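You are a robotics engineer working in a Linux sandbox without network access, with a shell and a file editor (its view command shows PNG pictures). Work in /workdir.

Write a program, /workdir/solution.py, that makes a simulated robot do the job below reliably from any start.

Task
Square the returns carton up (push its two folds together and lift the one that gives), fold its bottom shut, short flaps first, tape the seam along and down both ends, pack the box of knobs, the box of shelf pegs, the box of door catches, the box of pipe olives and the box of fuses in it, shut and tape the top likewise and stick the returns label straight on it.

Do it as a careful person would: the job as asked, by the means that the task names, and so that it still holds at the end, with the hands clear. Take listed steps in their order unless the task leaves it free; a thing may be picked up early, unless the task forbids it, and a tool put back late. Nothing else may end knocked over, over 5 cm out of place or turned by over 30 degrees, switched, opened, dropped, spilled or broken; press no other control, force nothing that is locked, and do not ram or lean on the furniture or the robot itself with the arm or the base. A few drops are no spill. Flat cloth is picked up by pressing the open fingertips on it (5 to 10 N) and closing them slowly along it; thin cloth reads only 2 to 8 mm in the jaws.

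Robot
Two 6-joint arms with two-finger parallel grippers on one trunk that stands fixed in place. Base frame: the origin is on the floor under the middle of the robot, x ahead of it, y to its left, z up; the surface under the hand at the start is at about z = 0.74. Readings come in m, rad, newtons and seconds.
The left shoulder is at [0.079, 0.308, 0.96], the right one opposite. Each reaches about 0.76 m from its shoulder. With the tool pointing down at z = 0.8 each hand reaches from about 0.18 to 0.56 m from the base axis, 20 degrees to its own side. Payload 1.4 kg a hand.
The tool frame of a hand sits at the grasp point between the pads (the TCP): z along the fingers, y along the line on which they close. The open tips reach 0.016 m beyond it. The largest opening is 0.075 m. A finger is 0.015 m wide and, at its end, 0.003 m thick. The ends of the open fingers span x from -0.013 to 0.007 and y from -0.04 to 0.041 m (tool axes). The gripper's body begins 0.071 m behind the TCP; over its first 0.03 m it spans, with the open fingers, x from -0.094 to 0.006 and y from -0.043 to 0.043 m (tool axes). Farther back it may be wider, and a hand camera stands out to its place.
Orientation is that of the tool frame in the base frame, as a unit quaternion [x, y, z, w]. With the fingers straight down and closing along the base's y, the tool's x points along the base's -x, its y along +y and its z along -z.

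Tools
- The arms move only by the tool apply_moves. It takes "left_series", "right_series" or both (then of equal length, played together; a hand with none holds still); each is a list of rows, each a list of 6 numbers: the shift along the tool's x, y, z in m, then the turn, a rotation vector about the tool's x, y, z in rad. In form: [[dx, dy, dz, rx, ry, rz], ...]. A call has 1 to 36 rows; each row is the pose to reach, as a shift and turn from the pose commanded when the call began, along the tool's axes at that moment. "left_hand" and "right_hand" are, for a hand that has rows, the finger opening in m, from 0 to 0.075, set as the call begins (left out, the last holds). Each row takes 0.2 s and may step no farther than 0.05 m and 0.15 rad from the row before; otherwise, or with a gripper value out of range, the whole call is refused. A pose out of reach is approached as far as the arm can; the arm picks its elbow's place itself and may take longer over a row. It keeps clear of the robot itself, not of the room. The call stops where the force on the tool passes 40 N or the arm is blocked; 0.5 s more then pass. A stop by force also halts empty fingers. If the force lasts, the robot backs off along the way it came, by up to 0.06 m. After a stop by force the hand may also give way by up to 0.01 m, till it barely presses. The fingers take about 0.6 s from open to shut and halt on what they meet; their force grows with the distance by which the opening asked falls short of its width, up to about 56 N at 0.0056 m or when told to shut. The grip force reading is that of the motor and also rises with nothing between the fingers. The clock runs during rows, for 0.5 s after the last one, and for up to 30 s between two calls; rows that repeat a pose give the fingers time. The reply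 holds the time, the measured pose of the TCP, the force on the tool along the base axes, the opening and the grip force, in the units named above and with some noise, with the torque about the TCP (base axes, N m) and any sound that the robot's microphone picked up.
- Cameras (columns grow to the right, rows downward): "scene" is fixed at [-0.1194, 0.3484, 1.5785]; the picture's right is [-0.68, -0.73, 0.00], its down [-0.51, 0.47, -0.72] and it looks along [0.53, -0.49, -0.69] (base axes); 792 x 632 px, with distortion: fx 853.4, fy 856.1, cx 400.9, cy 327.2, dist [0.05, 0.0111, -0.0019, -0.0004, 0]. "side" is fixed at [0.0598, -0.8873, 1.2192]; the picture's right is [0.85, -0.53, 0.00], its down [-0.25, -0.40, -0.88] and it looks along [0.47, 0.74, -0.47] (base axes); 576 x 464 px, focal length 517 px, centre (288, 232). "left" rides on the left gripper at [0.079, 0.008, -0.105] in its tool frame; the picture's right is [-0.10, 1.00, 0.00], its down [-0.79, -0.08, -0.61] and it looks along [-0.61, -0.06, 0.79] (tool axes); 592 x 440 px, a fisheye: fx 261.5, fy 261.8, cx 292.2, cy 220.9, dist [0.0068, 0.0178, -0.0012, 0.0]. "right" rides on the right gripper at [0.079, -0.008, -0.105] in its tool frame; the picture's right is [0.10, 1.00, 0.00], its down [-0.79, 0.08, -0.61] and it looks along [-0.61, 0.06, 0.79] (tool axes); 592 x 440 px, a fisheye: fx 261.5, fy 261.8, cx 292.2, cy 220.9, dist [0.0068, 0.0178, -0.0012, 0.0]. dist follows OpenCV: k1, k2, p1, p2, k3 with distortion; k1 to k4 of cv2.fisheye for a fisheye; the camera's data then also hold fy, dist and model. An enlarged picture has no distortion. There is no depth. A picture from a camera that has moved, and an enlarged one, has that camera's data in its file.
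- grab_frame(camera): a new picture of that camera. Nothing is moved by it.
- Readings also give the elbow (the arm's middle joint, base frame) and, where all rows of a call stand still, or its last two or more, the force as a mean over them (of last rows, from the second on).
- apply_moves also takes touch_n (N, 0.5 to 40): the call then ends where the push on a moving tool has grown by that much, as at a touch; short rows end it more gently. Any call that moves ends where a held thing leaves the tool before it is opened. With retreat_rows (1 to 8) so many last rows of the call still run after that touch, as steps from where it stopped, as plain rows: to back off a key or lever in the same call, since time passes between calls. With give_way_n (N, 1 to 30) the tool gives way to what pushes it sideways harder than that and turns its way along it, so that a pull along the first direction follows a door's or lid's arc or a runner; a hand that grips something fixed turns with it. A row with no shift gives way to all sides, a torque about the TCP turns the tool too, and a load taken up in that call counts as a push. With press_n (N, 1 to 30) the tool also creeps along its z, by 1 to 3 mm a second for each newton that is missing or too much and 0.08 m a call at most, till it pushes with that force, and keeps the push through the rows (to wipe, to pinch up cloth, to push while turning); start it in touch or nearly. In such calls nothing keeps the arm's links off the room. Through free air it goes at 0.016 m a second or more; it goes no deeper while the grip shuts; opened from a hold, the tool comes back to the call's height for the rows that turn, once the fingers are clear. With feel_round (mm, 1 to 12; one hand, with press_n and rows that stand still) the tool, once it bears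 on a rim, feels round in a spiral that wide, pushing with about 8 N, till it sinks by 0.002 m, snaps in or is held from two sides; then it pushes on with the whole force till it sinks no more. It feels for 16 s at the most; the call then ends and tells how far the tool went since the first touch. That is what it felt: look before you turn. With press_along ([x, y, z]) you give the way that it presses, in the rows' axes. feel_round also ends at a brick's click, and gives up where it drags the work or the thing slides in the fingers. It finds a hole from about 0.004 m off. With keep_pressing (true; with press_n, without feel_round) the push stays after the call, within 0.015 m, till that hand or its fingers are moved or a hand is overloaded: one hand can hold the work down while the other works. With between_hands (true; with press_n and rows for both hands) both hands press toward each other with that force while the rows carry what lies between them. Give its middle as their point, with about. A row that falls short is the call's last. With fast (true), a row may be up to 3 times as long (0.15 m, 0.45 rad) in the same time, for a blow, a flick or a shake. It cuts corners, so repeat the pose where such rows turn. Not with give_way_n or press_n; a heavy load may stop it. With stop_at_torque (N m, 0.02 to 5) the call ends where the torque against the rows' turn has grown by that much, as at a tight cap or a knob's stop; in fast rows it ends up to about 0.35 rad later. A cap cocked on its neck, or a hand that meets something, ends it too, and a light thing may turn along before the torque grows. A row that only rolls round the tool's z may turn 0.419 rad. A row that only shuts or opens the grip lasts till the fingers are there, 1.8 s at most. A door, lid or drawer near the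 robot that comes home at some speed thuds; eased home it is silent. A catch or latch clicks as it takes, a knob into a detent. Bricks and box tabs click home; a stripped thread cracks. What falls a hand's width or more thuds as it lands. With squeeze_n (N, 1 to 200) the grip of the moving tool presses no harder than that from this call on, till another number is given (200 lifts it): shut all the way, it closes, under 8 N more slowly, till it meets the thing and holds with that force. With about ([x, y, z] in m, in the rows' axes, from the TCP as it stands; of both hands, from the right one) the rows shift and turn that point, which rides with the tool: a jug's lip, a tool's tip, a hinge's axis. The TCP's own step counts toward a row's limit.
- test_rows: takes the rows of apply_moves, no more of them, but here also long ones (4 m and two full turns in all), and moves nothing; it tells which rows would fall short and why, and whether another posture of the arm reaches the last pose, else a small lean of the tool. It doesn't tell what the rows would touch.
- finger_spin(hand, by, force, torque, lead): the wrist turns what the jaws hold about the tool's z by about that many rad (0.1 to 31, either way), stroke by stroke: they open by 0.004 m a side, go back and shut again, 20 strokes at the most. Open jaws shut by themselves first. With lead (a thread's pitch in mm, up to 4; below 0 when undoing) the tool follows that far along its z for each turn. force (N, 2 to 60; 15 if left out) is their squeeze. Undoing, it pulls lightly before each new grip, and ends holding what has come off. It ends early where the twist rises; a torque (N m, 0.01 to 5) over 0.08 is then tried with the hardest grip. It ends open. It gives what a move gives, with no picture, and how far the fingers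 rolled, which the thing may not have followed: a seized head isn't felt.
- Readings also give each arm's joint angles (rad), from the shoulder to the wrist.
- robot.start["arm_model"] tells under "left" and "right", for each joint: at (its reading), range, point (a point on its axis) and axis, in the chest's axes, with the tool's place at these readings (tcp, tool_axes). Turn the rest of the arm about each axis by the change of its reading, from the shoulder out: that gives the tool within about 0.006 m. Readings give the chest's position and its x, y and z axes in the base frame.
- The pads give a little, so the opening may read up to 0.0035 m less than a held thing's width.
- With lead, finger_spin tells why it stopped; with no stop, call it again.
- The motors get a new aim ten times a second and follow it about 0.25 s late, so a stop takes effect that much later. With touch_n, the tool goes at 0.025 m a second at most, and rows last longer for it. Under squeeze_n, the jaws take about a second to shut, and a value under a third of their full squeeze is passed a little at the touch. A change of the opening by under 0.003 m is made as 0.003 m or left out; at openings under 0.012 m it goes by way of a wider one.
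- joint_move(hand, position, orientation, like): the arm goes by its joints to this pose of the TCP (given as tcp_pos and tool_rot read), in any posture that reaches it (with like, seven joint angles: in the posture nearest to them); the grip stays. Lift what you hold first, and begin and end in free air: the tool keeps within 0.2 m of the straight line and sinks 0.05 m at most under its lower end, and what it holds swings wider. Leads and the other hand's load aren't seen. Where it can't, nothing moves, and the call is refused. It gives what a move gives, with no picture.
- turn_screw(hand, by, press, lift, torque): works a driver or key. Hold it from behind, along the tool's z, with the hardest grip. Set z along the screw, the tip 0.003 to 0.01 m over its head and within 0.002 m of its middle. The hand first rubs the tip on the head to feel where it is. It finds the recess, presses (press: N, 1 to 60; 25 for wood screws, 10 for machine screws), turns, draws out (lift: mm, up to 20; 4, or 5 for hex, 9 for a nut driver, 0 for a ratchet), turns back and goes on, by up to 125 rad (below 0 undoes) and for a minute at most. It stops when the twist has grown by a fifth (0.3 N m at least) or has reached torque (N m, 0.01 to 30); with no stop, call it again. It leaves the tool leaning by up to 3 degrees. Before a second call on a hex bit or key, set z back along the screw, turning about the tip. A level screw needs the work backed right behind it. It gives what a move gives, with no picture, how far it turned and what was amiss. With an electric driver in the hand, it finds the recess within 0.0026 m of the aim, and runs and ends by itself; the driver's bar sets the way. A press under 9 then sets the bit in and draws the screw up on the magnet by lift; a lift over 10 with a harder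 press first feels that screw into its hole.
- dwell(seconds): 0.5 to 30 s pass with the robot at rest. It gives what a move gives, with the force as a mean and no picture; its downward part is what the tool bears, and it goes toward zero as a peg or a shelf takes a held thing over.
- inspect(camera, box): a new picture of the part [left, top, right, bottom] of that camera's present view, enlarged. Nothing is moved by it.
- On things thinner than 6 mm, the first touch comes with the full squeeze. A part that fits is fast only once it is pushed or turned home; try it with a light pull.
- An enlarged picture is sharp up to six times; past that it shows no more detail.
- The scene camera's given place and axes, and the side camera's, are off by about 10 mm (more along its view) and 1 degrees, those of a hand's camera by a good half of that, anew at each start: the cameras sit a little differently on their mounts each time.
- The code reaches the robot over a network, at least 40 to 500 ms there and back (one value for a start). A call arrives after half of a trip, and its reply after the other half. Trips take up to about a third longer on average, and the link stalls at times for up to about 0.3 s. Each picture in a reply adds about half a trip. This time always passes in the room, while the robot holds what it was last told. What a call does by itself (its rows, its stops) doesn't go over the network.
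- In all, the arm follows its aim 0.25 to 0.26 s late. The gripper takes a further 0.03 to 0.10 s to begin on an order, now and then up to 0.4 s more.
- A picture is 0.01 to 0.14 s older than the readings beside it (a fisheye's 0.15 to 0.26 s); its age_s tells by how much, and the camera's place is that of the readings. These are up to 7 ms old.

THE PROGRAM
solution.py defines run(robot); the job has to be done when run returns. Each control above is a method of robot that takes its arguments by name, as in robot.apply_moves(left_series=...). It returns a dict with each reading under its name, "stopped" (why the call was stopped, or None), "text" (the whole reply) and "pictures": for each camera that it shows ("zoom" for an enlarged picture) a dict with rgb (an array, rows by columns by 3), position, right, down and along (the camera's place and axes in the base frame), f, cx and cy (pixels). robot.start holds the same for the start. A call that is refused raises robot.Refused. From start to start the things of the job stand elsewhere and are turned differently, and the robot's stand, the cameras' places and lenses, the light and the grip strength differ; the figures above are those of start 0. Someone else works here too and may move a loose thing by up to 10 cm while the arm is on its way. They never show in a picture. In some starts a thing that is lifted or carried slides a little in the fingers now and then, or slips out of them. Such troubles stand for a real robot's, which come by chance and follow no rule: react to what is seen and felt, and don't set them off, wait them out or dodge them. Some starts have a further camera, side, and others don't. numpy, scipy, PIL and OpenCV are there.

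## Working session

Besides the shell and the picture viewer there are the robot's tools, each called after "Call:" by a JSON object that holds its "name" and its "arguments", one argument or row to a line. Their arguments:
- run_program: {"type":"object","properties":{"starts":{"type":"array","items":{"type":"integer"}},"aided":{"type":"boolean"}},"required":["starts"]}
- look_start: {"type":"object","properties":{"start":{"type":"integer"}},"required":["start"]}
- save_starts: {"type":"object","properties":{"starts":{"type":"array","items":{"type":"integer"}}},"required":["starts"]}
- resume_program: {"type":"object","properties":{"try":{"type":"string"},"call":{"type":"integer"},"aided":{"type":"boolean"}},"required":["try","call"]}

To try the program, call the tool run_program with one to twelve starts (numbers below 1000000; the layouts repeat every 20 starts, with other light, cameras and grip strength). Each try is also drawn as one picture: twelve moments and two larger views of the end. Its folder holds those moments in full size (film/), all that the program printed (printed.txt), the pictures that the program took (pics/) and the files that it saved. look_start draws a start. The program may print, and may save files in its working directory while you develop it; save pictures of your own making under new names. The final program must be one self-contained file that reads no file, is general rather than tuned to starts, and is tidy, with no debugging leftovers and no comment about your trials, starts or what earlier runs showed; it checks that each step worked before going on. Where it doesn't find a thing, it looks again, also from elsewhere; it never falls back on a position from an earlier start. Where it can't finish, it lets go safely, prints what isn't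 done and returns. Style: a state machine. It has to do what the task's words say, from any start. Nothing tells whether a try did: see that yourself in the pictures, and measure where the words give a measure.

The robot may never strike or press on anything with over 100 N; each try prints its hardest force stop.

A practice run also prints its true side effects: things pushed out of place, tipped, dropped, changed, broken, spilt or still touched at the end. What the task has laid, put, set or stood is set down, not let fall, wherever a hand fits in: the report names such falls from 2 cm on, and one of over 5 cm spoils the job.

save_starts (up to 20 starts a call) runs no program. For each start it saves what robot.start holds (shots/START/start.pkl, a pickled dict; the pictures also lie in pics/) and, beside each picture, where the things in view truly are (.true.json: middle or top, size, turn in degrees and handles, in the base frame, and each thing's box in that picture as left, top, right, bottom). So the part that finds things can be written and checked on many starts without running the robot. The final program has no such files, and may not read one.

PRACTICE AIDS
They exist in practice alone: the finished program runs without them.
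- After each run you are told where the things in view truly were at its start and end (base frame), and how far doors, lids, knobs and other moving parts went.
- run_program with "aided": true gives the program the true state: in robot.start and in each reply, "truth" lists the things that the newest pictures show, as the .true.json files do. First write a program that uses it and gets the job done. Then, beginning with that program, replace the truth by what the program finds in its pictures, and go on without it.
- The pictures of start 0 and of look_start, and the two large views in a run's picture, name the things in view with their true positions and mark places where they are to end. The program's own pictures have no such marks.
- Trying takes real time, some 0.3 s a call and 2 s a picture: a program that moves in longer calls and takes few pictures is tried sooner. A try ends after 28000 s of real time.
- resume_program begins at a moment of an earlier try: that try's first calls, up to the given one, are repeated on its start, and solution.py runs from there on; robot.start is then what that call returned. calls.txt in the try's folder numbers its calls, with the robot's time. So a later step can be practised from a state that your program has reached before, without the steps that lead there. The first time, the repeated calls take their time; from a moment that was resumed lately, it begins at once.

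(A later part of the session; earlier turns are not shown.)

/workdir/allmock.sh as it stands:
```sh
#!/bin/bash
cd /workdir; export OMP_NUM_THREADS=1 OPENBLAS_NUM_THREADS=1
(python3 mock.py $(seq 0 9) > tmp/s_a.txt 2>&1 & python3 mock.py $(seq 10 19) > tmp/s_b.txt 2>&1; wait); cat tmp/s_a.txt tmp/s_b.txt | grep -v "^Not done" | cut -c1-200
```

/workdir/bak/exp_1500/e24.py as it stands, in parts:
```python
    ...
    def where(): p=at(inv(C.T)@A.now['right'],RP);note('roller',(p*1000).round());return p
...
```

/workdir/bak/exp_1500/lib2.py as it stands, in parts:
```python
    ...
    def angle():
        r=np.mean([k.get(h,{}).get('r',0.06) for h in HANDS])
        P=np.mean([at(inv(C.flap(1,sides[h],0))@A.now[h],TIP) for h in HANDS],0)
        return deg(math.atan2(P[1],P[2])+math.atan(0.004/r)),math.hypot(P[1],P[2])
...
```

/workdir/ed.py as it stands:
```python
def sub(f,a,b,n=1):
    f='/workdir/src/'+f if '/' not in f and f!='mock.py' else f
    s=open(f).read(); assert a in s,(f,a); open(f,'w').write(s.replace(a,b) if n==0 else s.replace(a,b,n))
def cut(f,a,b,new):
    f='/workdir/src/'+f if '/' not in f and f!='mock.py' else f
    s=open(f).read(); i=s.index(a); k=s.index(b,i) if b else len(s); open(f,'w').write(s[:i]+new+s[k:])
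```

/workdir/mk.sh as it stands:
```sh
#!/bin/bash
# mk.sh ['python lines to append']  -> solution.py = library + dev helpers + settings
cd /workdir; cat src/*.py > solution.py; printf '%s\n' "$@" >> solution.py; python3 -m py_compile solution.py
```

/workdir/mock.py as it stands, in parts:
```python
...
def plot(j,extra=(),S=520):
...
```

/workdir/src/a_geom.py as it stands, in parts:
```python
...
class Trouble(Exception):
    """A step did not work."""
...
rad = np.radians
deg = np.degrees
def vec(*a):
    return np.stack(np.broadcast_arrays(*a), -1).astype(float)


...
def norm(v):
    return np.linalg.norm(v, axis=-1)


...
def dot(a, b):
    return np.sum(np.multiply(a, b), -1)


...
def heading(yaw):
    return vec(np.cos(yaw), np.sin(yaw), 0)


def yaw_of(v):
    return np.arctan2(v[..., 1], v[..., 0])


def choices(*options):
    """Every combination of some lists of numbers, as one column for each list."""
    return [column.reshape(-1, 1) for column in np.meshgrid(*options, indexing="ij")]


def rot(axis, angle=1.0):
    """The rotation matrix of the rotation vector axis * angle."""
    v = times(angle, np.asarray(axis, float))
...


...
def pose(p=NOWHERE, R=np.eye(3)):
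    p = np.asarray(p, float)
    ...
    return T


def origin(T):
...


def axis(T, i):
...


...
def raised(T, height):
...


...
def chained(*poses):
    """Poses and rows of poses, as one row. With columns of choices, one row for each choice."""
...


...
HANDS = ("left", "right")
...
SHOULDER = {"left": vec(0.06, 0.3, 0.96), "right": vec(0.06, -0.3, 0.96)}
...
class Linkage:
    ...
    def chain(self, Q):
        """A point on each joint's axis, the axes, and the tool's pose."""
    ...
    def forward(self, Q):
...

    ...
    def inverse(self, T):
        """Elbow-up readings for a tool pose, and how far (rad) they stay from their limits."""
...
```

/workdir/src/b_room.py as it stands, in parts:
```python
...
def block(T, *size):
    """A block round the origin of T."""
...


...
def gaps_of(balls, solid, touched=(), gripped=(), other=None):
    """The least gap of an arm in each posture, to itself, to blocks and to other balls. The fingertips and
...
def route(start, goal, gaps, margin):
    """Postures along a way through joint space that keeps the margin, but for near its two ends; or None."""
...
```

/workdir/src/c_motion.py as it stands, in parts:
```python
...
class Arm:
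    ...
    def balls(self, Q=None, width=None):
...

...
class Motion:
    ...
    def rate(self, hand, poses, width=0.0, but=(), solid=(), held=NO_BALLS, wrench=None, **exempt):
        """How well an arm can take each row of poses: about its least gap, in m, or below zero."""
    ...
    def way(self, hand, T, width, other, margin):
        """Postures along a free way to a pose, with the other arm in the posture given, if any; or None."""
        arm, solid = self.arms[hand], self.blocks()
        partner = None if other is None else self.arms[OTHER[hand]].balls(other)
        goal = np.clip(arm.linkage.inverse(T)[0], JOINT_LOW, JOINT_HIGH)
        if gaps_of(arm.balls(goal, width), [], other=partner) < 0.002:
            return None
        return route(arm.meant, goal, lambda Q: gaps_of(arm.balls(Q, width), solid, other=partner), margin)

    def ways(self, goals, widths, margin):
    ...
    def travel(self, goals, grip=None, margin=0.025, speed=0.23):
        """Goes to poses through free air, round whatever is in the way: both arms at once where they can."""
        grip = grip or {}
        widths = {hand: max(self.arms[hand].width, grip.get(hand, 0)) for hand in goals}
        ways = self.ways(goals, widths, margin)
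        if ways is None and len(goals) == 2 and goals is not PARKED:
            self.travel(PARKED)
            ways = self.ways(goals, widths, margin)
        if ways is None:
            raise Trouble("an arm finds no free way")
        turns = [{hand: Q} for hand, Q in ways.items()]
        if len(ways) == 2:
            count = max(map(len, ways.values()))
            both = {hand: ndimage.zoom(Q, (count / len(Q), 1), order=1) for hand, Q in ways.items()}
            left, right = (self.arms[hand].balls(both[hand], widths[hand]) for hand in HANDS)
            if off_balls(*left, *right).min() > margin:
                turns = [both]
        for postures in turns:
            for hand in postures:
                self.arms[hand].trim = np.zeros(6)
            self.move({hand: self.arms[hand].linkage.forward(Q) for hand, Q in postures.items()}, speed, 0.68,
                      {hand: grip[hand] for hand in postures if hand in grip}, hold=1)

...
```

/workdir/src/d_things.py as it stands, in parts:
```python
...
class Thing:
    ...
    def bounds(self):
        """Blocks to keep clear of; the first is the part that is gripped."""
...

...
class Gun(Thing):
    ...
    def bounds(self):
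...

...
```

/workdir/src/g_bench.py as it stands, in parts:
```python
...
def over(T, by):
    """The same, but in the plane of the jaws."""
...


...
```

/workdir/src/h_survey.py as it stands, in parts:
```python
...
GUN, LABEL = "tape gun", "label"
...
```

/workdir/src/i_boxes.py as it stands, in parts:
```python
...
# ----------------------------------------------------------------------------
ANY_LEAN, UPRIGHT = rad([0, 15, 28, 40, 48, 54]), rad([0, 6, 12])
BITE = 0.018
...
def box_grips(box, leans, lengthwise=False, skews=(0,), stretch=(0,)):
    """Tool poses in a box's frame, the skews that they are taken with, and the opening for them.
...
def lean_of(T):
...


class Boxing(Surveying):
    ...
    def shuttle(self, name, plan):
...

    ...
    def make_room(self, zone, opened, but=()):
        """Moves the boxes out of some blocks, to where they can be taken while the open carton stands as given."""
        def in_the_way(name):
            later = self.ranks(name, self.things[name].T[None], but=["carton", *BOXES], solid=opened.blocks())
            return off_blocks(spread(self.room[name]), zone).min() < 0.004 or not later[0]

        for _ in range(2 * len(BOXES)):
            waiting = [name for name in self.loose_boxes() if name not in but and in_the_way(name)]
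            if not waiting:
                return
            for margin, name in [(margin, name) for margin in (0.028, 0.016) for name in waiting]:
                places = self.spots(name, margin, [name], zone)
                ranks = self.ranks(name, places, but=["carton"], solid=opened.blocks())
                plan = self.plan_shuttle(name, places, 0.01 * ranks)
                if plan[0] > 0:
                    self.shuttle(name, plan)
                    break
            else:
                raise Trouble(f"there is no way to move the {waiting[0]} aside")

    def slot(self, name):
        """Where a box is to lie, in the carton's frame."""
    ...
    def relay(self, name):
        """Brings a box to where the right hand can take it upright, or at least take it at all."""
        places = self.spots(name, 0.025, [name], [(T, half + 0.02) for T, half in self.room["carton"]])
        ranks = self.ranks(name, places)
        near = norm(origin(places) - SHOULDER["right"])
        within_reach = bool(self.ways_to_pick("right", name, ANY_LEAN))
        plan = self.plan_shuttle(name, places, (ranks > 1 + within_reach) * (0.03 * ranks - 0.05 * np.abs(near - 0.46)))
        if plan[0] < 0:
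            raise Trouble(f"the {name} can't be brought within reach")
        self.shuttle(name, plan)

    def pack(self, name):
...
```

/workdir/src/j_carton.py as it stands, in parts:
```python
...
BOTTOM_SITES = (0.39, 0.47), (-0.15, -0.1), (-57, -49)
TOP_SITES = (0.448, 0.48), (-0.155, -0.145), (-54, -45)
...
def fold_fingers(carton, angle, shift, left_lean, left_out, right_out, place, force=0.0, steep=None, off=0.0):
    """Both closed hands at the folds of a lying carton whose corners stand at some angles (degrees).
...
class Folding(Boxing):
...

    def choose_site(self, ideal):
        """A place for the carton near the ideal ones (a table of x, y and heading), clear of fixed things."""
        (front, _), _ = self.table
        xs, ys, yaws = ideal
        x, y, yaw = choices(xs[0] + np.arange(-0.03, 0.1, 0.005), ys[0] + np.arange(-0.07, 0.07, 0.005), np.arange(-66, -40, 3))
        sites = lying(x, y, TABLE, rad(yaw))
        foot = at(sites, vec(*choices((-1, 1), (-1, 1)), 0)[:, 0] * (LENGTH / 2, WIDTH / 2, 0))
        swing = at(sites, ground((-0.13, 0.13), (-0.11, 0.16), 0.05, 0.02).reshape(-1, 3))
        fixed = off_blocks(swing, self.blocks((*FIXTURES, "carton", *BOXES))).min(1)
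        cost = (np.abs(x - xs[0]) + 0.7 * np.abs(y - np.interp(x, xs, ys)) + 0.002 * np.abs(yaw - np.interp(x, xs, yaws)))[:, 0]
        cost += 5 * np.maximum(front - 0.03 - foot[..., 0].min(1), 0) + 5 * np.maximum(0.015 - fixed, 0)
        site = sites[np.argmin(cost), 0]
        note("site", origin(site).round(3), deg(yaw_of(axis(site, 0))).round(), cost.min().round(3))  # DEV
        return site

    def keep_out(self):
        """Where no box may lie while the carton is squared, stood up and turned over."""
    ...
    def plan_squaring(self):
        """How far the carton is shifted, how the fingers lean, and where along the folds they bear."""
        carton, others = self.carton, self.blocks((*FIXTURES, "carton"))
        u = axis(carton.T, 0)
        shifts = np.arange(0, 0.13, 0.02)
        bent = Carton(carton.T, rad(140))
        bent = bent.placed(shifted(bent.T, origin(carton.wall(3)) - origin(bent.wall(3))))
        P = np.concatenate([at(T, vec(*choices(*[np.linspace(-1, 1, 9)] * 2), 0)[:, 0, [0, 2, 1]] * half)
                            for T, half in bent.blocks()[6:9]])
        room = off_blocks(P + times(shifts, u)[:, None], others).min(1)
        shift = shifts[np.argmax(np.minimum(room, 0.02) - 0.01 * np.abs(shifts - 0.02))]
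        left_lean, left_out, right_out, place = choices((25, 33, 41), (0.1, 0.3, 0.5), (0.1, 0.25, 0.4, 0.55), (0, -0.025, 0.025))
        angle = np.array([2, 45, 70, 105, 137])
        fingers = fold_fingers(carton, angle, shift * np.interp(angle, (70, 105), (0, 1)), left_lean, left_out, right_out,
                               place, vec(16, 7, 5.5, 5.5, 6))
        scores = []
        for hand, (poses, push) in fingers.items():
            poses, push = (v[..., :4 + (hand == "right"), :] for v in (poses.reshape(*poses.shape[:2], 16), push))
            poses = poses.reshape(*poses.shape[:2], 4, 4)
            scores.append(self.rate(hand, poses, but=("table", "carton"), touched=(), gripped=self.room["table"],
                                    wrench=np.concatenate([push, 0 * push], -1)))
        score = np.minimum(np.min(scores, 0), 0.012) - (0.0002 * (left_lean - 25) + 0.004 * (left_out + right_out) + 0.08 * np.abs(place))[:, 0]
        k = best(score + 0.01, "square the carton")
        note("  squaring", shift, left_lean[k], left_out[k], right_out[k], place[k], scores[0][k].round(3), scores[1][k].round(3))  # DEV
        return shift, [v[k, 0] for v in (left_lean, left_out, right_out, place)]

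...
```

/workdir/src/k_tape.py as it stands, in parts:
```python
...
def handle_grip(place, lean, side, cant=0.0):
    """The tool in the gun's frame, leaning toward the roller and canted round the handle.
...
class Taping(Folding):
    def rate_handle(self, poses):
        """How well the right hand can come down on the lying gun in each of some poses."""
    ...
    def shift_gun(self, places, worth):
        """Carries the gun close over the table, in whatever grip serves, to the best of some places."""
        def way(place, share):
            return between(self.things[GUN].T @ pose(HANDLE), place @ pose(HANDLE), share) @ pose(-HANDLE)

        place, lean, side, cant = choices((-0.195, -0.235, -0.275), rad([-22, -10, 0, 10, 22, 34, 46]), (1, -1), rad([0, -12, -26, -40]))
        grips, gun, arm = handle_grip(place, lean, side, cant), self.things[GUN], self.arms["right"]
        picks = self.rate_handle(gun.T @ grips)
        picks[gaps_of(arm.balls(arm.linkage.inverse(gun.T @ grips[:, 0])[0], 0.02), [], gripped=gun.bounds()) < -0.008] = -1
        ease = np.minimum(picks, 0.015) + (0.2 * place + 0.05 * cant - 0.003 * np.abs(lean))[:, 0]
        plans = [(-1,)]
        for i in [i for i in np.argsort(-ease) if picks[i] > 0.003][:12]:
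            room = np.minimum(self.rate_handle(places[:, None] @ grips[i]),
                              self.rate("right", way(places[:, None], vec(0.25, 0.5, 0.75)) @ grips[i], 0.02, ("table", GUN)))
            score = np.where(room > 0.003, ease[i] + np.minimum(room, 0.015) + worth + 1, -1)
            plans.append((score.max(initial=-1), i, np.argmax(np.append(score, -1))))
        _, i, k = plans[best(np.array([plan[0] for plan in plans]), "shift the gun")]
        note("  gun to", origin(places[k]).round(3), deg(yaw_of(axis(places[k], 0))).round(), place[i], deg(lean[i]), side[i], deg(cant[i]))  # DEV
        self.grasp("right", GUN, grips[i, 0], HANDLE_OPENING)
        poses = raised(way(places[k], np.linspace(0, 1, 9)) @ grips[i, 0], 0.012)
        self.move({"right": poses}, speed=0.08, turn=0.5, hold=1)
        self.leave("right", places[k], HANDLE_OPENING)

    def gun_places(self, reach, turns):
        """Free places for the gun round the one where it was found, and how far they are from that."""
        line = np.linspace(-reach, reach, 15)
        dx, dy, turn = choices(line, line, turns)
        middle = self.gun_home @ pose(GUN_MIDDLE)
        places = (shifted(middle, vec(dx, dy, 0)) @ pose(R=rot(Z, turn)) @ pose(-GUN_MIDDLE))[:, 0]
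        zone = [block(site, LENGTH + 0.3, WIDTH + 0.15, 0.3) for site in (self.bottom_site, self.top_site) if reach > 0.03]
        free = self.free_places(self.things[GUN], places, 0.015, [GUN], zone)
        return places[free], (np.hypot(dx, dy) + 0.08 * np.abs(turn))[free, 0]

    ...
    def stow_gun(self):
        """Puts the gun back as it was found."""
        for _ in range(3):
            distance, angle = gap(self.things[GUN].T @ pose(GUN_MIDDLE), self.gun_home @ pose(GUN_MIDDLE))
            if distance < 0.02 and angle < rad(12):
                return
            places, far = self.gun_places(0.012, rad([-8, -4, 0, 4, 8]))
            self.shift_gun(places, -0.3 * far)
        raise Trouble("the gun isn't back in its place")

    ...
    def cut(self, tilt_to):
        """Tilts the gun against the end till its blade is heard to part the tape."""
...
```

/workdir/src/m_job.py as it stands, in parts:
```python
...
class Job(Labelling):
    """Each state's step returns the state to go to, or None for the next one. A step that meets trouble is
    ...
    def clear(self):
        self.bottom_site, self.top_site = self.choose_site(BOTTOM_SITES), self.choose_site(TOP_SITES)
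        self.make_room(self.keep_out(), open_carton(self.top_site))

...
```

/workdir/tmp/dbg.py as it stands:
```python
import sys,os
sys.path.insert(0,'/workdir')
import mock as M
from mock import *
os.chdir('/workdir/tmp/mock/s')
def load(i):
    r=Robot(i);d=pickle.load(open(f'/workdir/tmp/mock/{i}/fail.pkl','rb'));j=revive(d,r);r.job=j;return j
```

```bash
cd /workdir/tmp && grep -h "^site\|taping" mock/{4,11}/trace.txt; cat > t2.py <<'E'
from dbg import *
for L in (1,12):
  j=load(L)
  place, lean, side, cant = choices((-0.195, -0.235, -0.275), rad([-22, -10, 0, 10, 22, 34, 46]), (1, -1), rad([0, -12, -26, -40]))
  grips=handle_grip(place,lean,side,cant);arm=j.arms['right'];gun=j.things[GUN]
  a=j.rate_handle(gun.T@grips);b=j.rate_handle(j.gun_home@grips)
  c=gaps_of(arm.balls(arm.linkage.inverse(gun.T @ grips[:, 0])[0], 0.02), [], gripped=gun.bounds())
  print(L,len(j.gun_places(0.012, rad([-8, -4, 0, 4, 8]))[0]))
  for i in np.flatnonzero(b>0): print(place[i],deg(lean[i]),side[i],deg(cant[i]),a[i].round(3),b[i].round(3),c[i].round(3))
E
python3 t2.py
```

```text
site [ 0.39 -0.15  0.74] -57.0 0.0
site [ 0.428 -0.17   0.74 ] -51.0 0.036
  taping [105] [30] 0.014 0.01 [-0.077  0.     0.067] [ 0.42  0.   -0.91] 0.014 [-0.059  0.074  0.063] [ 0.56 -0.52 -0.64]
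  taping [105] [35] -0.011 0.008 [-0.075 -0.     0.067] [ 0.34  0.   -0.94] 0.013 [-0.057  0.07   0.066] [ 0.44 -0.24 -0.87]
site [ 0.39 -0.15  0.74] -57.0 0.0
site [ 0.428 -0.155  0.74 ] -54.0 0.021
  taping [105] [30] 0.014 0.01 [-0.077  0.     0.067] [ 0.42  0.   -0.91] 0.014 [-0.059  0.074  0.063] [ 0.56 -0.52 -0.64]
  taping [105] [35] -0.007 0.009 [-0.075  0.     0.067] [ 0.34 -0.   -0.94] 0.012 [-0.057  0.073  0.065] [ 0.45 -0.46 -0.77]
1 1125
[-0.195] [10.] [1] [-40.] 0.018 0.004 0.032
[-0.195] [22.] [1] [-26.] 0.022 0.006 0.017
[-0.195] [22.] [1] [-40.] 0.024 0.01 0.018
[-0.195] [22.] [-1] [-40.] 0.058 0.032 0.02
[-0.195] [34.] [1] [-26.] 0.023 0.008 -0.001
[-0.195] [34.] [1] [-40.] 0.016 0.012 0.0
[-0.195] [34.] [-1] [-40.] 0.047 0.047 0.026
[-0.195] [46.] [1] [-26.] 0.002 0.002 -0.02
[-0.195] [46.] [-1] [-26.] 0.025 0.025 0.017
[-0.195] [46.] [-1] [-40.] 0.025 0.025 0.018
[-0.235] [10.] [1] [-26.] 0.023 0.006 0.031
[-0.235] [10.] [1] [-40.] 0.024 0.009 0.032
[-0.235] [10.] [-1] [-40.] 0.06 0.029 0.016
[-0.235] [22.] [1] [-26.] 0.028 0.011 0.019
[-0.235] [22.] [1] [-40.] 0.029 0.014 0.02
[-0.235] [22.] [-1] [-40.] 0.058 0.054 0.036
[-0.235] [34.] [1] [-26.] 0.023 0.012 0.009
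[-0.235] [34.] [1] [-40.] 0.016 0.016 0.01
[-0.235] [34.] [-1] [-26.] 0.052 0.031 0.043
[-0.235] [34.] [-1] [-40.] 0.047 0.047 0.046
[-0.235] [46.] [1] [-26.] 0.002 0.002 0.004
[-0.235] [46.] [-1] [-26.] 0.025 0.025 0.035
[-0.235] [46.] [-1] [-40.] 0.025 0.025 0.037
[-0.275] [0.] [1] [-26.] 0.024 0.006 0.043
[-0.275] [0.] [1] [-40.] 0.025 0.007 0.044
[-0.275] [0.] [-1] [-40.] 0.059 0.027 0.028
[-0.275] [10.] [1] [-26.] 0.03 0.011 0.041
[-0.275] [10.] [1] [-40.] 0.031 0.013 0.042
[-0.275] [10.] [-1] [-40.] 0.06 0.052 0.046
[-0.275] [22.] [1] [-26.] 0.035 0.015 0.04
[-0.275] [22.] [1] [-40.] 0.033 0.018 0.041
[-0.275] [22.] [-1] [-26.] 0.056 0.03 0.049
[-0.275] [22.] [-1] [-40.] 0.055 0.058 0.051
[-0.275] [34.] [1] [-26.] 0.023 0.017 0.041
[-0.275] [34.] [1] [-40.] 0.016 0.016 0.041
[-0.275] [34.] [-1] [-26.] 0.049 0.048 0.045
[-0.275] [34.] [-1] [-40.] 0.047 0.047 0.048
[-0.275] [46.] [1] [-26.] 0.002 0.002 0.042
[-0.275] [46.] [-1] [-26.] 0.025 0.025 0.043
[-0.275] [46.] [-1] [-40.] 0.025 0.025 0.045
12 1125
[-0.195] [0.] [1] [-40.] 0.015 0.009 0.035
[-0.195] [10.] [1] [-40.] 0.022 0.014 0.032
[-0.195] [22.] [1] [-40.] 0.027 0.018 0.018
[-0.195] [22.] [-1] [-40.] 0.058 0.035 0.02
[-0.195] [34.] [1] [-40.] 0.016 0.016 0.0
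[-0.195] [34.] [-1] [-40.] 0.047 0.047 0.026
[-0.195] [46.] [-1] [-40.] 0.025 0.025 0.018
[-0.235] [-10.] [1] [-40.] 0.014 0.007 0.028
[-0.235] [0.] [1] [-40.] 0.022 0.013 0.041
[-0.235] [10.] [1] [-40.] 0.028 0.018 0.032
[-0.235] [10.] [-1] [-40.] 0.06 0.033 0.016
[-0.235] [22.] [1] [-40.] 0.032 0.023 0.02
[-0.235] [22.] [-1] [-40.] 0.058 0.052 0.036
[-0.235] [34.] [1] [-40.] 0.016 0.016 0.01
[-0.235] [34.] [-1] [-26.] 0.052 0.007 0.043
[-0.235] [34.] [-1] [-40.] 0.047 0.047 0.046
[-0.235] [46.] [-1] [-26.] 0.025 0.024 0.035
[-0.235] [46.] [-1] [-40.] 0.025 0.025 0.037
[-0.275] [-10.] [1] [-40.] 0.021 0.012 0.03
[-0.275] [0.] [1] [-40.] 0.028 0.018 0.044
[-0.275] [0.] [-1] [-40.] 0.059 0.031 0.028
[-0.275] [10.] [1] [-26.] 0.033 0.019 0.041
[-0.275] [10.] [1] [-40.] 0.034 0.023 0.042
[-0.275] [10.] [-1] [-40.] 0.057 0.051 0.046
[-0.275] [22.] [1] [-26.] 0.038 0.021 0.04
[-0.275] [22.] [1] [-40.] 0.033 0.027 0.041
[-0.275] [22.] [-1] [-26.] 0.052 0.008 0.049
[-0.275] [22.] [-1] [-40.] 0.051 0.058 0.051
[-0.275] [34.] [1] [-26.] 0.023 0.006 0.041
[-0.275] [34.] [1] [-40.] 0.016 0.016 0.041
[-0.275] [34.] [-1] [-26.] 0.045 0.029 0.045
[-0.275] [34.] [-1] [-40.] 0.044 0.047 0.048
[-0.275] [46.] [-1] [-26.] 0.025 0.025 0.043
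[-0.275] [46.] [-1] [-40.] 0.025 0.025 0.045
```

```bash
cd /workdir && cat > tmp/e1.py <<'E'
from ed import *
sub('j_carton.py','def choose_site(self, ideal):','def choose_site(self, ideal, behind):')
sub('j_carton.py','''(a table of x, y and heading), clear of fixed things."""''','''(a table of x, y and heading), with some room behind."""''')
sub('j_carton.py','(-0.11, 0.16), 0.05, 0.02)','(-0.1, behind), 0.05, 0.02)')
sub('m_job.py','self.choose_site(BOTTOM_SITES), self.choose_site(TOP_SITES)','self.choose_site(BOTTOM_SITES, 0.16), self.choose_site(TOP_SITES, 0.1)')
cut('k_tape.py','        ease = np.minimum(picks','        _, i, k = plans','''        ease = np.minimum(picks, 0.01) + (0.2 * place + 0.05 * cant - 0.015 * np.abs(lean))[:, 0]
        plans = [(-1,)]
        for i in [i for i in np.argsort(-ease) if picks[i] > 0.003]:
            room = np.minimum(self.rate_handle(places[:, None] @ grips[i]),
                              self.rate("right", way(places[:, None], vec(0.25, 0.5, 0.75)) @ grips[i], 0.02, ("table", GUN)))
            score = np.where(room > 0.003, ease[i] + np.minimum(room, 0.012) + worth + 1, -1)
            if score.max(initial=-1) > 0:
                plans.append((score.max(), i, np.argmax(score)))
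            if len(plans) > 8:
                break
''')
sub('k_tape.py','np.linspace(-reach, reach, 15)','np.linspace(-reach, reach, 15 if reach > 0.03 else 5)')
sub('k_tape.py','if distance < 0.02 and angle < rad(12):','if distance < 0.026 and angle < rad(14):')
sub('k_tape.py','self.gun_places(0.012, rad','self.gun_places(0.014, rad')
sub('k_tape.py','-0.3 * far)','-0.6 * far)')
E
PYTHONPATH=. python3 tmp/e1.py; python3 mock.py 0 1 4 11 12;  grep -h "gun to\|^site\|taping" tmp/mock/{0,1,4,11,12}/trace.txt | cut -c1-100; cd tmp; cat > t3.py <<'E'
from dbg import *
j=load(17)
cv2.imwrite('/workdir/tmp/a.png',plot(j,[(b,(0,0,255)) for b in j.keep_out()],S=900))
print(origin(j.things['fuses'].T),deg(yaw_of(axis(j.things['fuses'].T,0))))
E
python3 t3.py
```

```text
0 The carton is packed, taped and labelled.
1 The carton is packed, taped and labelled.
4 The carton is packed, taped and labelled.
11 The carton is packed, taped and labelled.
12 The carton is packed, taped and labelled.
site [ 0.39 -0.15  0.74] -57.0 0.0
site [ 0.448 -0.155  0.74 ] -54.0 0.0
  gun to [ 0.628 -0.614  0.769] 23.0 [-0.195] [22.] [-1] [0.]
  taping [105] [30] 0.014 0.01 [-0.077 -0.     0.067] [ 0.42  0.   -0.91] 0.014 [-0.059  0.074  0.06
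  taping [105] [35] 0.012 0.008 [-0.075  0.     0.067] [ 0.34 -0.   -0.94] 0.01 [-0.059  0.075  0.06
  gun to [ 0.655 -0.696  0.769] 3.0 [-0.195] [34.] [-1] [0.]
site [ 0.475 -0.1    0.74 ] -48.0 0.087
site [ 0.473 -0.145  0.74 ] -48.0 0.031
  gun to [ 0.668 -0.6    0.769] 27.0 [-0.195] [34.] [1] [-26.]
  taping [105] [25] 0.031 0.009 [-0.077  0.     0.067] [ 0.42  0.   -0.91] 0.01 [-0.06   0.072  0.06
  taping [105] [30] 0.018 0.002 [-0.077  0.     0.067] [ 0.42 -0.   -0.91] 0.008 [-0.058  0.076  0.0
  gun to [ 0.764 -0.72   0.769] 17.0 [-0.195] [22.] [1] [-26.]
site [ 0.39 -0.15  0.74] -57.0 0.0
site [ 0.448 -0.155  0.74 ] -54.0 0.0
  gun to [ 0.599 -0.678  0.769] 16.0 [-0.195] [34.] [-1] [0.]
  taping [105] [30] 0.014 0.01 [-0.077  0.     0.067] [ 0.42  0.   -0.91] 0.014 [-0.059  0.074  0.06
  taping [105] [35] 0.012 0.008 [-0.075  0.     0.067] [ 0.34 -0.   -0.94] 0.01 [-0.059  0.075  0.06
  gun to [ 0.683 -0.728  0.769] -4.0 [-0.195] [34.] [-1] [0.]
site [ 0.39 -0.15  0.74] -57.0 0.0
site [ 0.448 -0.155  0.74 ] -54.0 0.0
  gun to [ 0.491 -0.596  0.769] 10.0 [-0.195] [0.] [-1] [0.]
  taping [105] [30] 0.014 0.01 [-0.077  0.     0.067] [ 0.42  0.   -0.91] 0.014 [-0.059  0.074  0.06
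  taping [105] [35] 0.012 0.008 [-0.075  0.     0.067] [ 0.34 -0.   -0.94] 0.01 [-0.059  0.075  0.06
  gun to [ 0.517 -0.558  0.769] 0.0 [-0.195] [0.] [-1] [0.]
site [ 0.43  -0.125  0.74 ] -54.0 0.042
site [ 0.448 -0.155  0.74 ] -54.0 0.0
  gun to [ 0.601 -0.69   0.769] 19.0 [-0.195] [0.] [1] [-40.]
  taping [105] [25] 0.019 0.01 [-0.077  0.     0.067] [ 0.42 -0.   -0.91] 0.01 [-0.057  0.073  0.065
  taping [105] [35] 0.012 0.008 [-0.075  0.     0.067] [ 0.34 -0.   -0.94] 0.01 [-0.059  0.075  0.06
  gun to [ 0.72  -0.764  0.769] 15.0 [-0.195] [22.] [1] [-26.]
[0.666 0.023 0.754] -21.0
```

View /workdir/tmp/a.png

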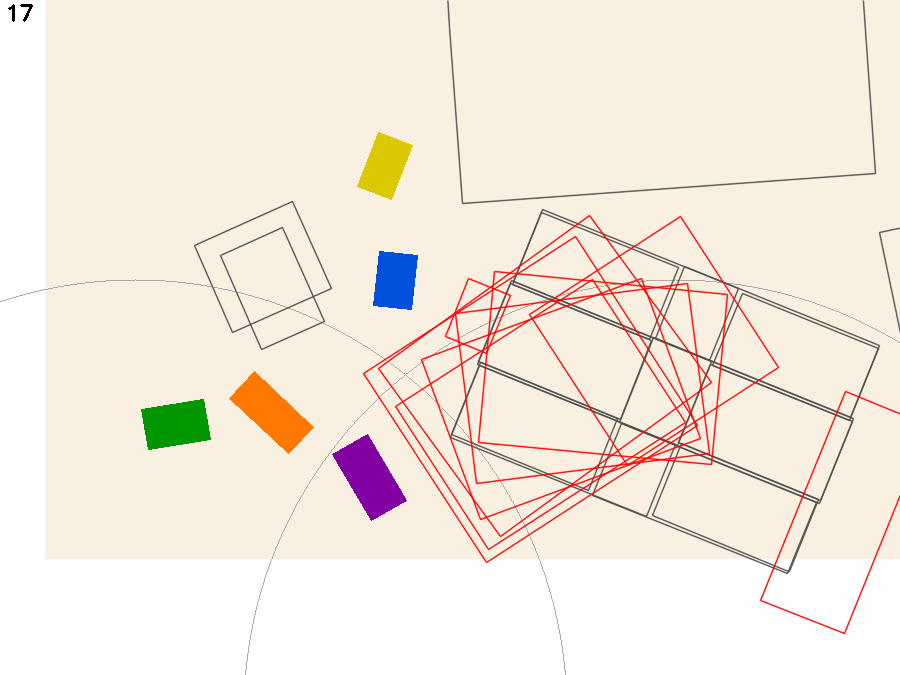

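```bash
cd /workdir/tmp; cat > t3.py <<'E'
from dbg import *
j=load(17);name='fuses';box=j.things[name]
for hand in HANDS:
  arm=j.arms[hand]
  for lw in (False,True):
    grips,skews,op=box_grips(box,rad([28,34,40,44,48,54,60]),lw,rad([0,-12,12,-24,24,-33,33]),(0,0.5,1))
    P=box.T@pose(R=rot(Z,skews))@grips;P=chained(over(P,0.06),P)
    Q,sp=arm.linkage.inverse(P);sp=sp.min(1);B=arm.balls(Q,op)
    G={n:gaps_of(B,b if n!='table' else [],touched=b if n=='table' else ()).min(1) for n,b in j.room.items() if n!=name}
    m=np.min(list(G.values()),0)
    for k in np.argsort(-np.where(sp>0.03,m,-1))[:5]:
        if sp[k]>0.03: print(hand,lw,deg(lean_of(grips[k,0])).round(),deg(skews[k]),origin(grips[k,0]).round(3),axis(P[k,1],0).round(1),sp[k].round(2),{n:round(g[k],3) for n,g in G.items() if g[k]<0.01})
E
python3 t3.py
```

```text
left False 44.0 [12.] [-0.02   0.     0.014] [-0.7  0.1 -0.7] 0.45 {'pipe olives': np.float64(0.002)}
left False 44.0 [12.] [-0.01   0.     0.011] [-0.7  0.1 -0.7] 0.29 {'pipe olives': np.float64(-0.002)}
left False 44.0 [24.] [-0.02   0.     0.014] [-0.7 -0.  -0.7] 0.19 {'pipe olives': np.float64(-0.002)}
left False 48.0 [12.] [-0.02   0.     0.013] [-0.7  0.1 -0.7] 0.62 {'pipe olives': np.float64(-0.005)}
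left False 54.0 [12.] [-0.02   0.     0.011] [-0.6  0.1 -0.8] 0.8 {'table': np.float64(0.002), 'pipe olives': np.float64(-0.007)}
right False 48.0 [24.] [-0.02   0.     0.013] [-0.7 -0.  -0.7] 0.06 {'pipe olives': np.float64(-0.012)}
right False 48.0 [33.] [-0.02   0.     0.013] [-0.7 -0.1 -0.7] 0.34 {'pipe olives': np.float64(-0.013)}
right False 60.0 [12.] [-0.02  0.    0.01] [-0.5  0.1 -0.9] 0.35 {'table': np.float64(-0.014), 'pipe olives': np.float64(-0.007)}
right False 54.0 [24.] [-0.02   0.     0.011] [-0.6 -0.  -0.8] 0.46 {'table': np.float64(0.002), 'pipe olives': np.float64(-0.016)}
right False 48.0 [33.] [-0.01  0.    0.01] [-0.7 -0.1 -0.7] 0.06 {'pipe olives': np.float64(-0.016)}
right True 54.0 [-33.] [-0.    -0.008  0.011] [-0.5 -0.3 -0.8] 0.51 {'table': np.float64(0.002), 'card': np.float64(-0.0)}
right True 48.0 [-33.] [-0.    -0.008  0.013] [-0.5 -0.4 -0.7] 0.14 {'card': np.float64(-0.001)}
right True 54.0 [-33.] [-0.    -0.004  0.008] [-0.5 -0.3 -0.8] 0.46 {'table': np.float64(-0.001), 'card': np.float64(-0.001)}
right True 54.0 [-33.] [0.    0.    0.005] [-0.5 -0.3 -0.8] 0.4 {'table': np.float64(-0.004), 'card': np.float64(-0.003)}
right True 54.0 [-24.] [0.    0.    0.005] [-0.4 -0.4 -0.8] 0.31 {'table': np.float64(-0.004), 'card': np.float64(-0.01)}
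```

```bash
cd /workdir && cat > tmp/e1.py <<'E'
from ed import *
sub('i_boxes.py','rad([0, 15, 28, 40, 48, 54])','rad([0, 15, 28, 37, 44, 50, 55])')
sub('i_boxes.py','''            else:
                raise Trouble(f"there is no way to move the {waiting[0]} aside")
''','''            else:
                zone = zone + [block(self.things[name].T, 0.28, 0.28, 0.2) for name in waiting]
        raise Trouble(f"there is no way to move the {waiting[0]} aside")
''')
sub('i_boxes.py','''        if plan[0] < 0:
            raise Trouble(f"the {name} can't be brought within reach")
        self.shuttle(name, plan)
''','''        if plan[0] > 0:
            self.shuttle(name, plan)
        else:
            self.make_room([block(self.things[name].T, 0.28, 0.28, 0.2)], self.carton, [name])
''')
E
PYTHONPATH=. python3 tmp/e1.py; ./allmock.sh; grep -c "shuttle" tmp/mock/*/trace.txt | tr '\n' ' '; grep -h "!!!" tmp/mock/*/trace.txt | sort | uniq -c | sort -rn | head; grep === tmp/mock/0/trace.txt
```

```text
0 The carton is packed, taped and labelled.
1 The carton is packed, taped and labelled.
2 The carton is packed, taped and labelled.
3 The carton is packed, taped and labelled.
4 The carton is packed, taped and labelled.
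5 The carton is packed, taped and labelled.
6 The carton is packed, taped and labelled.
7 The carton is packed, taped and labelled.
8 The carton is packed, taped and labelled.
9 The carton is packed, taped and labelled.
10 The carton is packed, taped and labelled.
11 The carton is packed, taped and labelled.
12 The carton is packed, taped and labelled.
13 The carton is packed, taped and labelled.
14 The carton is packed, taped and labelled.
15 The carton is packed, taped and labelled.
16 The carton is packed, taped and labelled.
17 The carton is packed, taped and labelled.
18 The carton is packed, taped and labelled.
19 The carton is packed, taped and labelled.
tmp/mock/0/trace.txt:5 tmp/mock/1/trace.txt:8 tmp/mock/10/trace.txt:4 tmp/mock/11/trace.txt:5 tmp/mock/12/trace.txt:8 tmp/mock/13/trace.txt:4 tmp/mock/14/trace.txt:8 tmp/mock/15/trace.txt:4 tmp/mock/16/trace.txt:5 tmp/mock/17/trace.txt:5 tmp/mock/18/trace.txt:6 tmp/mock/19/trace.txt:5 tmp/mock/2/trace.txt:3 tmp/mock/3/trace.txt:5 tmp/mock/4/trace.txt:6 tmp/mock/5/trace.txt:4 tmp/mock/6/trace.txt:6 tmp/mock/7/trace.txt:5 tmp/mock/8/trace.txt:4 tmp/mock/9/trace.txt:4 tmp/mock/s/trace.txt:0       5 !!! limit right [-3.14 -0.12  0.57 -0.45  0.    3.14]
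      2 !!! REACH right -0.0 travel 641
      1 !!! limit right [-0.39  1.48  0.24  1.18 -0.3  -0.78]
      1 !!! limit left [-0.75  1.14  0.24  1.42  0.1  -0.25]
      1 !!! REACH right -1.08 travel 641
      1 !!! REACH right -0.15 open_out 2023
      1 !!! REACH left -2.16 travel 641
      1 !!! REACH left -0.1 travel 641
      1 !!! REACH left -0.1 push_pair 2247
      1 !!! REACH left -0.0 travel 641
=== SURVEY t=0 calls 1 pics 0 cpu 0
=== CLEAR t=45 calls 1 pics 18 cpu 0
=== SQUARE t=90 calls 22 pics 30 cpu 2
=== STAND t=129 calls 35 pics 36 cpu 2
=== BOTTOM_SHORT t=158 calls 47 pics 42 cpu 2
=== BOTTOM_LONG t=205 calls 71 pics 60 cpu 3
=== BOTTOM_TAPE t=252 calls 92 pics 78 cpu 4
=== TURN t=365 calls 142 pics 108 cpu 5
=== PACK t=391 calls 151 pics 114 cpu 5
=== PACK t=444 calls 172 pics 127 cpu 6
=== PACK t=477 calls 185 pics 134 cpu 7
=== PACK t=527 calls 206 pics 147 cpu 8
=== PACK t=551 calls 217 pics 154 cpu 8
=== PACK t=596 calls 238 pics 167 cpu 9
=== TOP_SHORT t=596 calls 238 pics 167 cpu 9
=== TOP_LONG t=639 calls 261 pics 185 cpu 10
=== TOP_TAPE t=691 calls 283 pics 203 cpu 11
=== STOW t=790 calls 325 pics 227 cpu 13
=== LABEL t=802 calls 332 pics 233 cpu 13
=== DONE t=843 calls 351 pics 242 cpu 13
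```

```bash
cd /workdir && cat > tmp/e1.py <<'E'
from ed import *
sub('c_motion.py','''        return route(arm.meant, goal, lambda Q: gaps_of(arm.balls(Q, width), solid, other=partner), margin)
''','''
        def gaps(Q):
            flipped = np.abs(arm.linkage.inverse(arm.linkage.forward(Q))[0] - Q).max(-1) > 0.3
            near_axis = norm((arm.linkage.chain(Q)[0][..., 4, :] - SHOULDER[hand])[..., :2]) < 0.05
            return np.where(flipped | near_axis, -1, gaps_of(arm.balls(Q, width), solid, other=partner))

        return route(arm.meant, goal, gaps, margin)
''')
E
PYTHONPATH=. python3 tmp/e1.py; ./allmock.sh | grep -v "packed, taped"; grep "!!!" tmp/mock/*/trace.txt; grep -B6 -A1 -h "REACH.*\(open_out\|push_pair\)" tmp/mock/*/trace.txt | cut -c1-150
```

```text
tmp/mock/1/trace.txt:!!! REACH left -0.0 travel 647
tmp/mock/1/trace.txt:!!! REACH left -0.1 push_pair 2253
tmp/mock/1/trace.txt:!!! limit left [-0.75  1.14  0.24  1.42  0.1  -0.25]
tmp/mock/1/trace.txt:!!! REACH left -0.1 travel 647
tmp/mock/18/trace.txt:!!! REACH right -1.08 travel 647
tmp/mock/18/trace.txt:!!! limit right [-3.14 -0.12  0.57 -0.45  0.    3.14]
tmp/mock/18/trace.txt:!!! limit right [-3.14 -0.12  0.57 -0.45  0.    3.14]
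tmp/mock/18/trace.txt:!!! limit right [-3.14 -0.12  0.57 -0.45  0.    3.14]
tmp/mock/18/trace.txt:!!! limit right [-3.14 -0.12  0.57 -0.45  0.    3.14]
tmp/mock/18/trace.txt:!!! limit right [-3.14 -0.12  0.57 -0.45  0.    3.14]
tmp/mock/2/trace.txt:!!! REACH right -0.0 travel 647
tmp/mock/6/trace.txt:!!! REACH right -0.0 travel 647
tmp/mock/6/trace.txt:!!! REACH right -0.15 open_out 2029
tmp/mock/6/trace.txt:!!! limit right [-0.39  1.48  0.24  1.18 -0.3  -0.78]
    tips [(37, 0.066), (37, 0.066)]
    tips [(67, 0.066), (67, 0.066)]
    tips [(97, 0.066), (97, 0.066)]
    tips [(128, 0.066), (128, 0.066)]
    tips [(152, 0.066), (152, 0.066)]
    tips [(152, 0.066), (152, 0.066)]
!!! REACH left -0.1 push_pair 2253
!!! limit left [-0.75  1.14  0.24  1.42  0.1  -0.25]
--
  shuttle pipe olives by right lean 55 skew -12 to [ 0.355 -0.56   0.756] 120.0
  shuttle fuses by right lean 44 skew 0 to [ 0.615 -0.06   0.754] 150.0
=== SQUARE t=118 calls 38 pics 42 cpu 2
  plan square the carton: 0.0200 (54 of 108)
  squaring 0.02 [25] [0.1] [0.4] [0.] 0.045 0.021
!!! REACH right -0.0 travel 647
!!! REACH right -0.15 open_out 2029
!!! limit right [-0.39  1.48  0.24  1.18 -0.3  -0.78]
```

```bash
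cd /workdir && grep -B8 -m1 "REACH" tmp/mock/18/trace.txt | cut -c1-170; grep -B8 -m1 "REACH" tmp/mock/1/trace.txt | cut -c1-170; grep "shuttle" tmp/mock/{1,6,12,14}/trace.txt
```

```text
    tips [(152, 0.066), (152, 0.066)]
    tips [(152, 0.066), (152, 0.066)]
=== BOTTOM_LONG t=184 calls 65 pics 60 cpu 4
  pinch crease 1 left 0.0152 [0.1   0.    0.074] [-0.98  0.   -0.17]
  plan fold a flap: 0.0152 (1 of 1)
  pinch crease 3 left 0.0156 [-0.1    0.     0.074] [ 0.94  0.   -0.34]
  plan fold a flap: 0.0156 (1 of 1)
  plan push two flaps in: 0.0275 (1 of 1)
!!! REACH right -1.08 travel 647
    tips [(73, 0.066), (73, 0.066)]
    tips [(92, 0.066), (92, 0.066)]
    tips [(92, 0.066), (92, 0.066)]
=== BOTTOM_TAPE t=266 calls 105 pics 90 cpu 4
  plan shift the gun: 0.9522 (8 of 9)
  gun to [ 0.668 -0.6    0.769] 27.0 [-0.195] [34.] [1] [-26.]
  taping [105] [25] 0.031 0.009 [-0.077  0.     0.067] [ 0.42  0.   -0.91] 0.01 [-0.06   0.072  0.063] [ 0.65 -0.41 -0.64]
  plan tape the carton where it stands: 0.0127 (1 of 1)
!!! REACH left -0.0 travel 647
tmp/mock/1/trace.txt:  shuttle knobs by left lean 44 skew 12 to [0.41  0.2   0.758] 180.0
tmp/mock/1/trace.txt:  shuttle shelf pegs by right lean 44 skew 0 to [ 0.69  -0.34   0.755] -150.0
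tmp/mock/1/trace.txt:  shuttle pipe olives by right lean 44 skew 0 to [ 0.69  -0.44   0.756] 180.0
tmp/mock/1/trace.txt:  shuttle fuses by right lean 50 skew 0 to [0.39  0.12  0.754] 90.0
tmp/mock/1/trace.txt:  shuttle knobs by right lean 37 skew 24 to [ 0.47  -0.38   0.758] 150.0
tmp/mock/1/trace.txt:  shuttle shelf pegs by right lean 44 skew 0 to [ 0.47  -0.38   0.755] 150.0
tmp/mock/1/trace.txt:  shuttle door catches by right lean 37 skew 0 to [ 0.47  -0.38   0.757] 150.0
tmp/mock/1/trace.txt:  shuttle pipe olives by right lean 44 skew 0 to [ 0.45  -0.44   0.756] 120.0
tmp/mock/6/trace.txt:  shuttle knobs by left lean 15 skew 0 to [0.355 0.14  0.758] 120.0
tmp/mock/6/trace.txt:  shuttle door catches by right lean 0 skew 0 to [ 0.335 -0.44   0.757] 90.0
tmp/mock/6/trace.txt:  shuttle pipe olives by right lean 55 skew -12 to [ 0.355 -0.56   0.756] 120.0
tmp/mock/6/trace.txt:  shuttle fuses by right lean 44 skew 0 to [ 0.615 -0.06   0.754] 150.0
tmp/mock/6/trace.txt:  shuttle shelf pegs by left lean 15 skew 0 to [0.335 0.06  0.755] 90.0
tmp/mock/6/trace.txt:  shuttle fuses by right lean 44 skew 0 to [ 0.455 -0.4    0.754] -150.0
tmp/mock/12/trace.txt:  shuttle knobs by left lean 37 skew 0 to [0.53  0.12  0.758] -150.0
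tmp/mock/12/trace.txt:  shuttle door catches by left lean 28 skew 0 to [0.45  0.18  0.757] 0.0
tmp/mock/12/trace.txt:  shuttle pipe olives by left lean 0 skew 0 to [0.35  0.18  0.756] -90.0
tmp/mock/12/trace.txt:  shuttle fuses by right lean 44 skew 12 to [ 0.67  -0.4    0.754] -60.0
tmp/mock/12/trace.txt:  shuttle knobs by right lean 37 skew -12 to [ 0.47  -0.4    0.758] 180.0
tmp/mock/12/trace.txt:  shuttle door catches by left lean 0 skew 0 to [0.37  0.06  0.757] 60.0
tmp/mock/12/trace.txt:  shuttle pipe olives by left lean 0 skew 0 to [0.37  0.06  0.756] 30.0
tmp/mock/12/trace.txt:  shuttle fuses by right lean 44 skew 0 to [ 0.45  -0.42   0.754] 60.0
tmp/mock/14/trace.txt:  shuttle knobs by left lean 15 skew 0 to [0.49  0.24  0.758] 180.0
tmp/mock/14/trace.txt:  shuttle shelf pegs by left lean 28 skew 0 to [0.63  0.2   0.755] 0.0
tmp/mock/14/trace.txt:  shuttle fuses by right lean 50 skew 0 to [0.37  0.24  0.754] 150.0
tmp/mock/14/trace.txt:  shuttle knobs by right lean 50 skew 24 to [ 0.47  -0.4    0.758] 180.0
tmp/mock/14/trace.txt:  shuttle shelf pegs by left lean 28 skew 0 to [0.35  0.04  0.755] -90.0
tmp/mock/14/trace.txt:  shuttle door catches by left lean 0 skew 0 to [0.37  0.06  0.757] 60.0
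tmp/mock/14/trace.txt:  shuttle pipe olives by left lean 28 skew 0 to [0.35  0.04  0.756] -90.0
tmp/mock/14/trace.txt:  shuttle fuses by left lean 15 skew 0 to [0.37  0.04  0.754] -120.0
```

```bash
cd /workdir && cat > tmp/e1.py <<'E'
from ed import *
cut('c_motion.py','            flipped = np.abs','\n\n        return route(','''            out = dot(arm.linkage.chain(Q)[0][..., 4, :] - SHOULDER[hand], heading(Q[..., 0]))
            return np.minimum(out - 0.03, gaps_of(arm.balls(Q, width), solid, other=partner))''')
sub('c_motion.py','1), order=1) for hand','1), order=1, mode="nearest") for hand')
sub('j_carton.py','''                               place, vec(16, 7, 5.5, 5.5, 6))
''','''                               place, vec(16, 7, 5.5, 5.5, 6))
        before = fold_fingers(carton, angle[:1], 0, left_lean, left_out, right_out, place, off=0.014)
''')
cut('j_carton.py','''            scores.append(self.rate(hand, poses, but=("table", "carton")''','        score = np.minimum(np.min(scores','''            poses, push = chained(raised(before[hand][0], 0.04), poses), np.insert(push, 0, 0, -2)
            scores.append(self.rate(hand, poses, but=("table", "carton"), gripped=self.room["table"],
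                                    wrench=np.concatenate([push, 0 * push], -1)))
''')
E
PYTHONPATH=. python3 tmp/e1.py; ./allmock.sh | grep -v "packed, taped"; grep "!!!" tmp/mock/*/trace.txt; grep -h "  squaring" tmp/mock/*/trace.txt | tr '\n' ';'
```

```text
tmp/mock/1/trace.txt:!!! REACH left -0.0 travel 646
tmp/mock/1/trace.txt:!!! REACH left -0.1 push_pair 2254
tmp/mock/1/trace.txt:!!! limit left [-0.75  1.14  0.24  1.42  0.1  -0.25]
tmp/mock/1/trace.txt:!!! REACH left -0.1 travel 646
tmp/mock/2/trace.txt:!!! REACH right -0.0 travel 646
  squaring 0.02 [25] [0.1] [0.1] [0.] 0.045 0.036;  squaring 0.02 [25] [0.5] [0.55] [-0.025] 0.037 0.035;  squaring 0.02 [25] [0.1] [0.1] [0.] 0.013 0.026;  squaring 0.04 [25] [0.1] [0.1] [0.] 0.035 0.029;  squaring 0.02 [25] [0.5] [0.1] [0.] 0.041 0.021;  squaring 0.02 [25] [0.1] [0.1] [0.] 0.014 0.041;  squaring 0.02 [25] [0.5] [0.25] [0.] 0.032 0.026;  squaring 0.02 [25] [0.1] [0.1] [0.] 0.045 0.029;  squaring 0.02 [25] [0.5] [0.4] [0.] 0.041 0.032;  squaring 0.08 [25] [0.3] [0.1] [0.] 0.023 0.016;  squaring 0.06 [25] [0.3] [0.25] [0.] 0.024 0.035;  squaring 0.02 [25] [0.5] [0.4] [0.] 0.028 0.013;  squaring 0.02 [25] [0.1] [0.4] [0.] 0.022 -0.005;  squaring 0.02 [25] [0.1] [0.1] [0.] 0.035 0.027;  squaring 0.02 [25] [0.1] [0.1] [0.] 0.032 0.027;  squaring 0.02 [25] [0.1] [0.1] [0.] 0.013 0.026;  squaring 0.02 [25] [0.1] [0.55] [0.] 0.045 0.031;  squaring 0.02 [25] [0.1] [0.25] [0.] 0.035 0.032;  squaring 0.1 [25] [0.5] [0.1] [-0.025] 0.016 0.015;  squaring 0.02 [25] [0.1] [0.1] [0.] 0.042 0.012;
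```

```bash
cd /workdir && cat > tmp/dev_a.py <<'E'
TRIES=2
_ct=Job.check_tape
Job.check_tape=lambda self:(_ct(self),True)[1]
E
./mk.sh "$(cat tmp/dev_a.py)"
```

```text
(no output)
```

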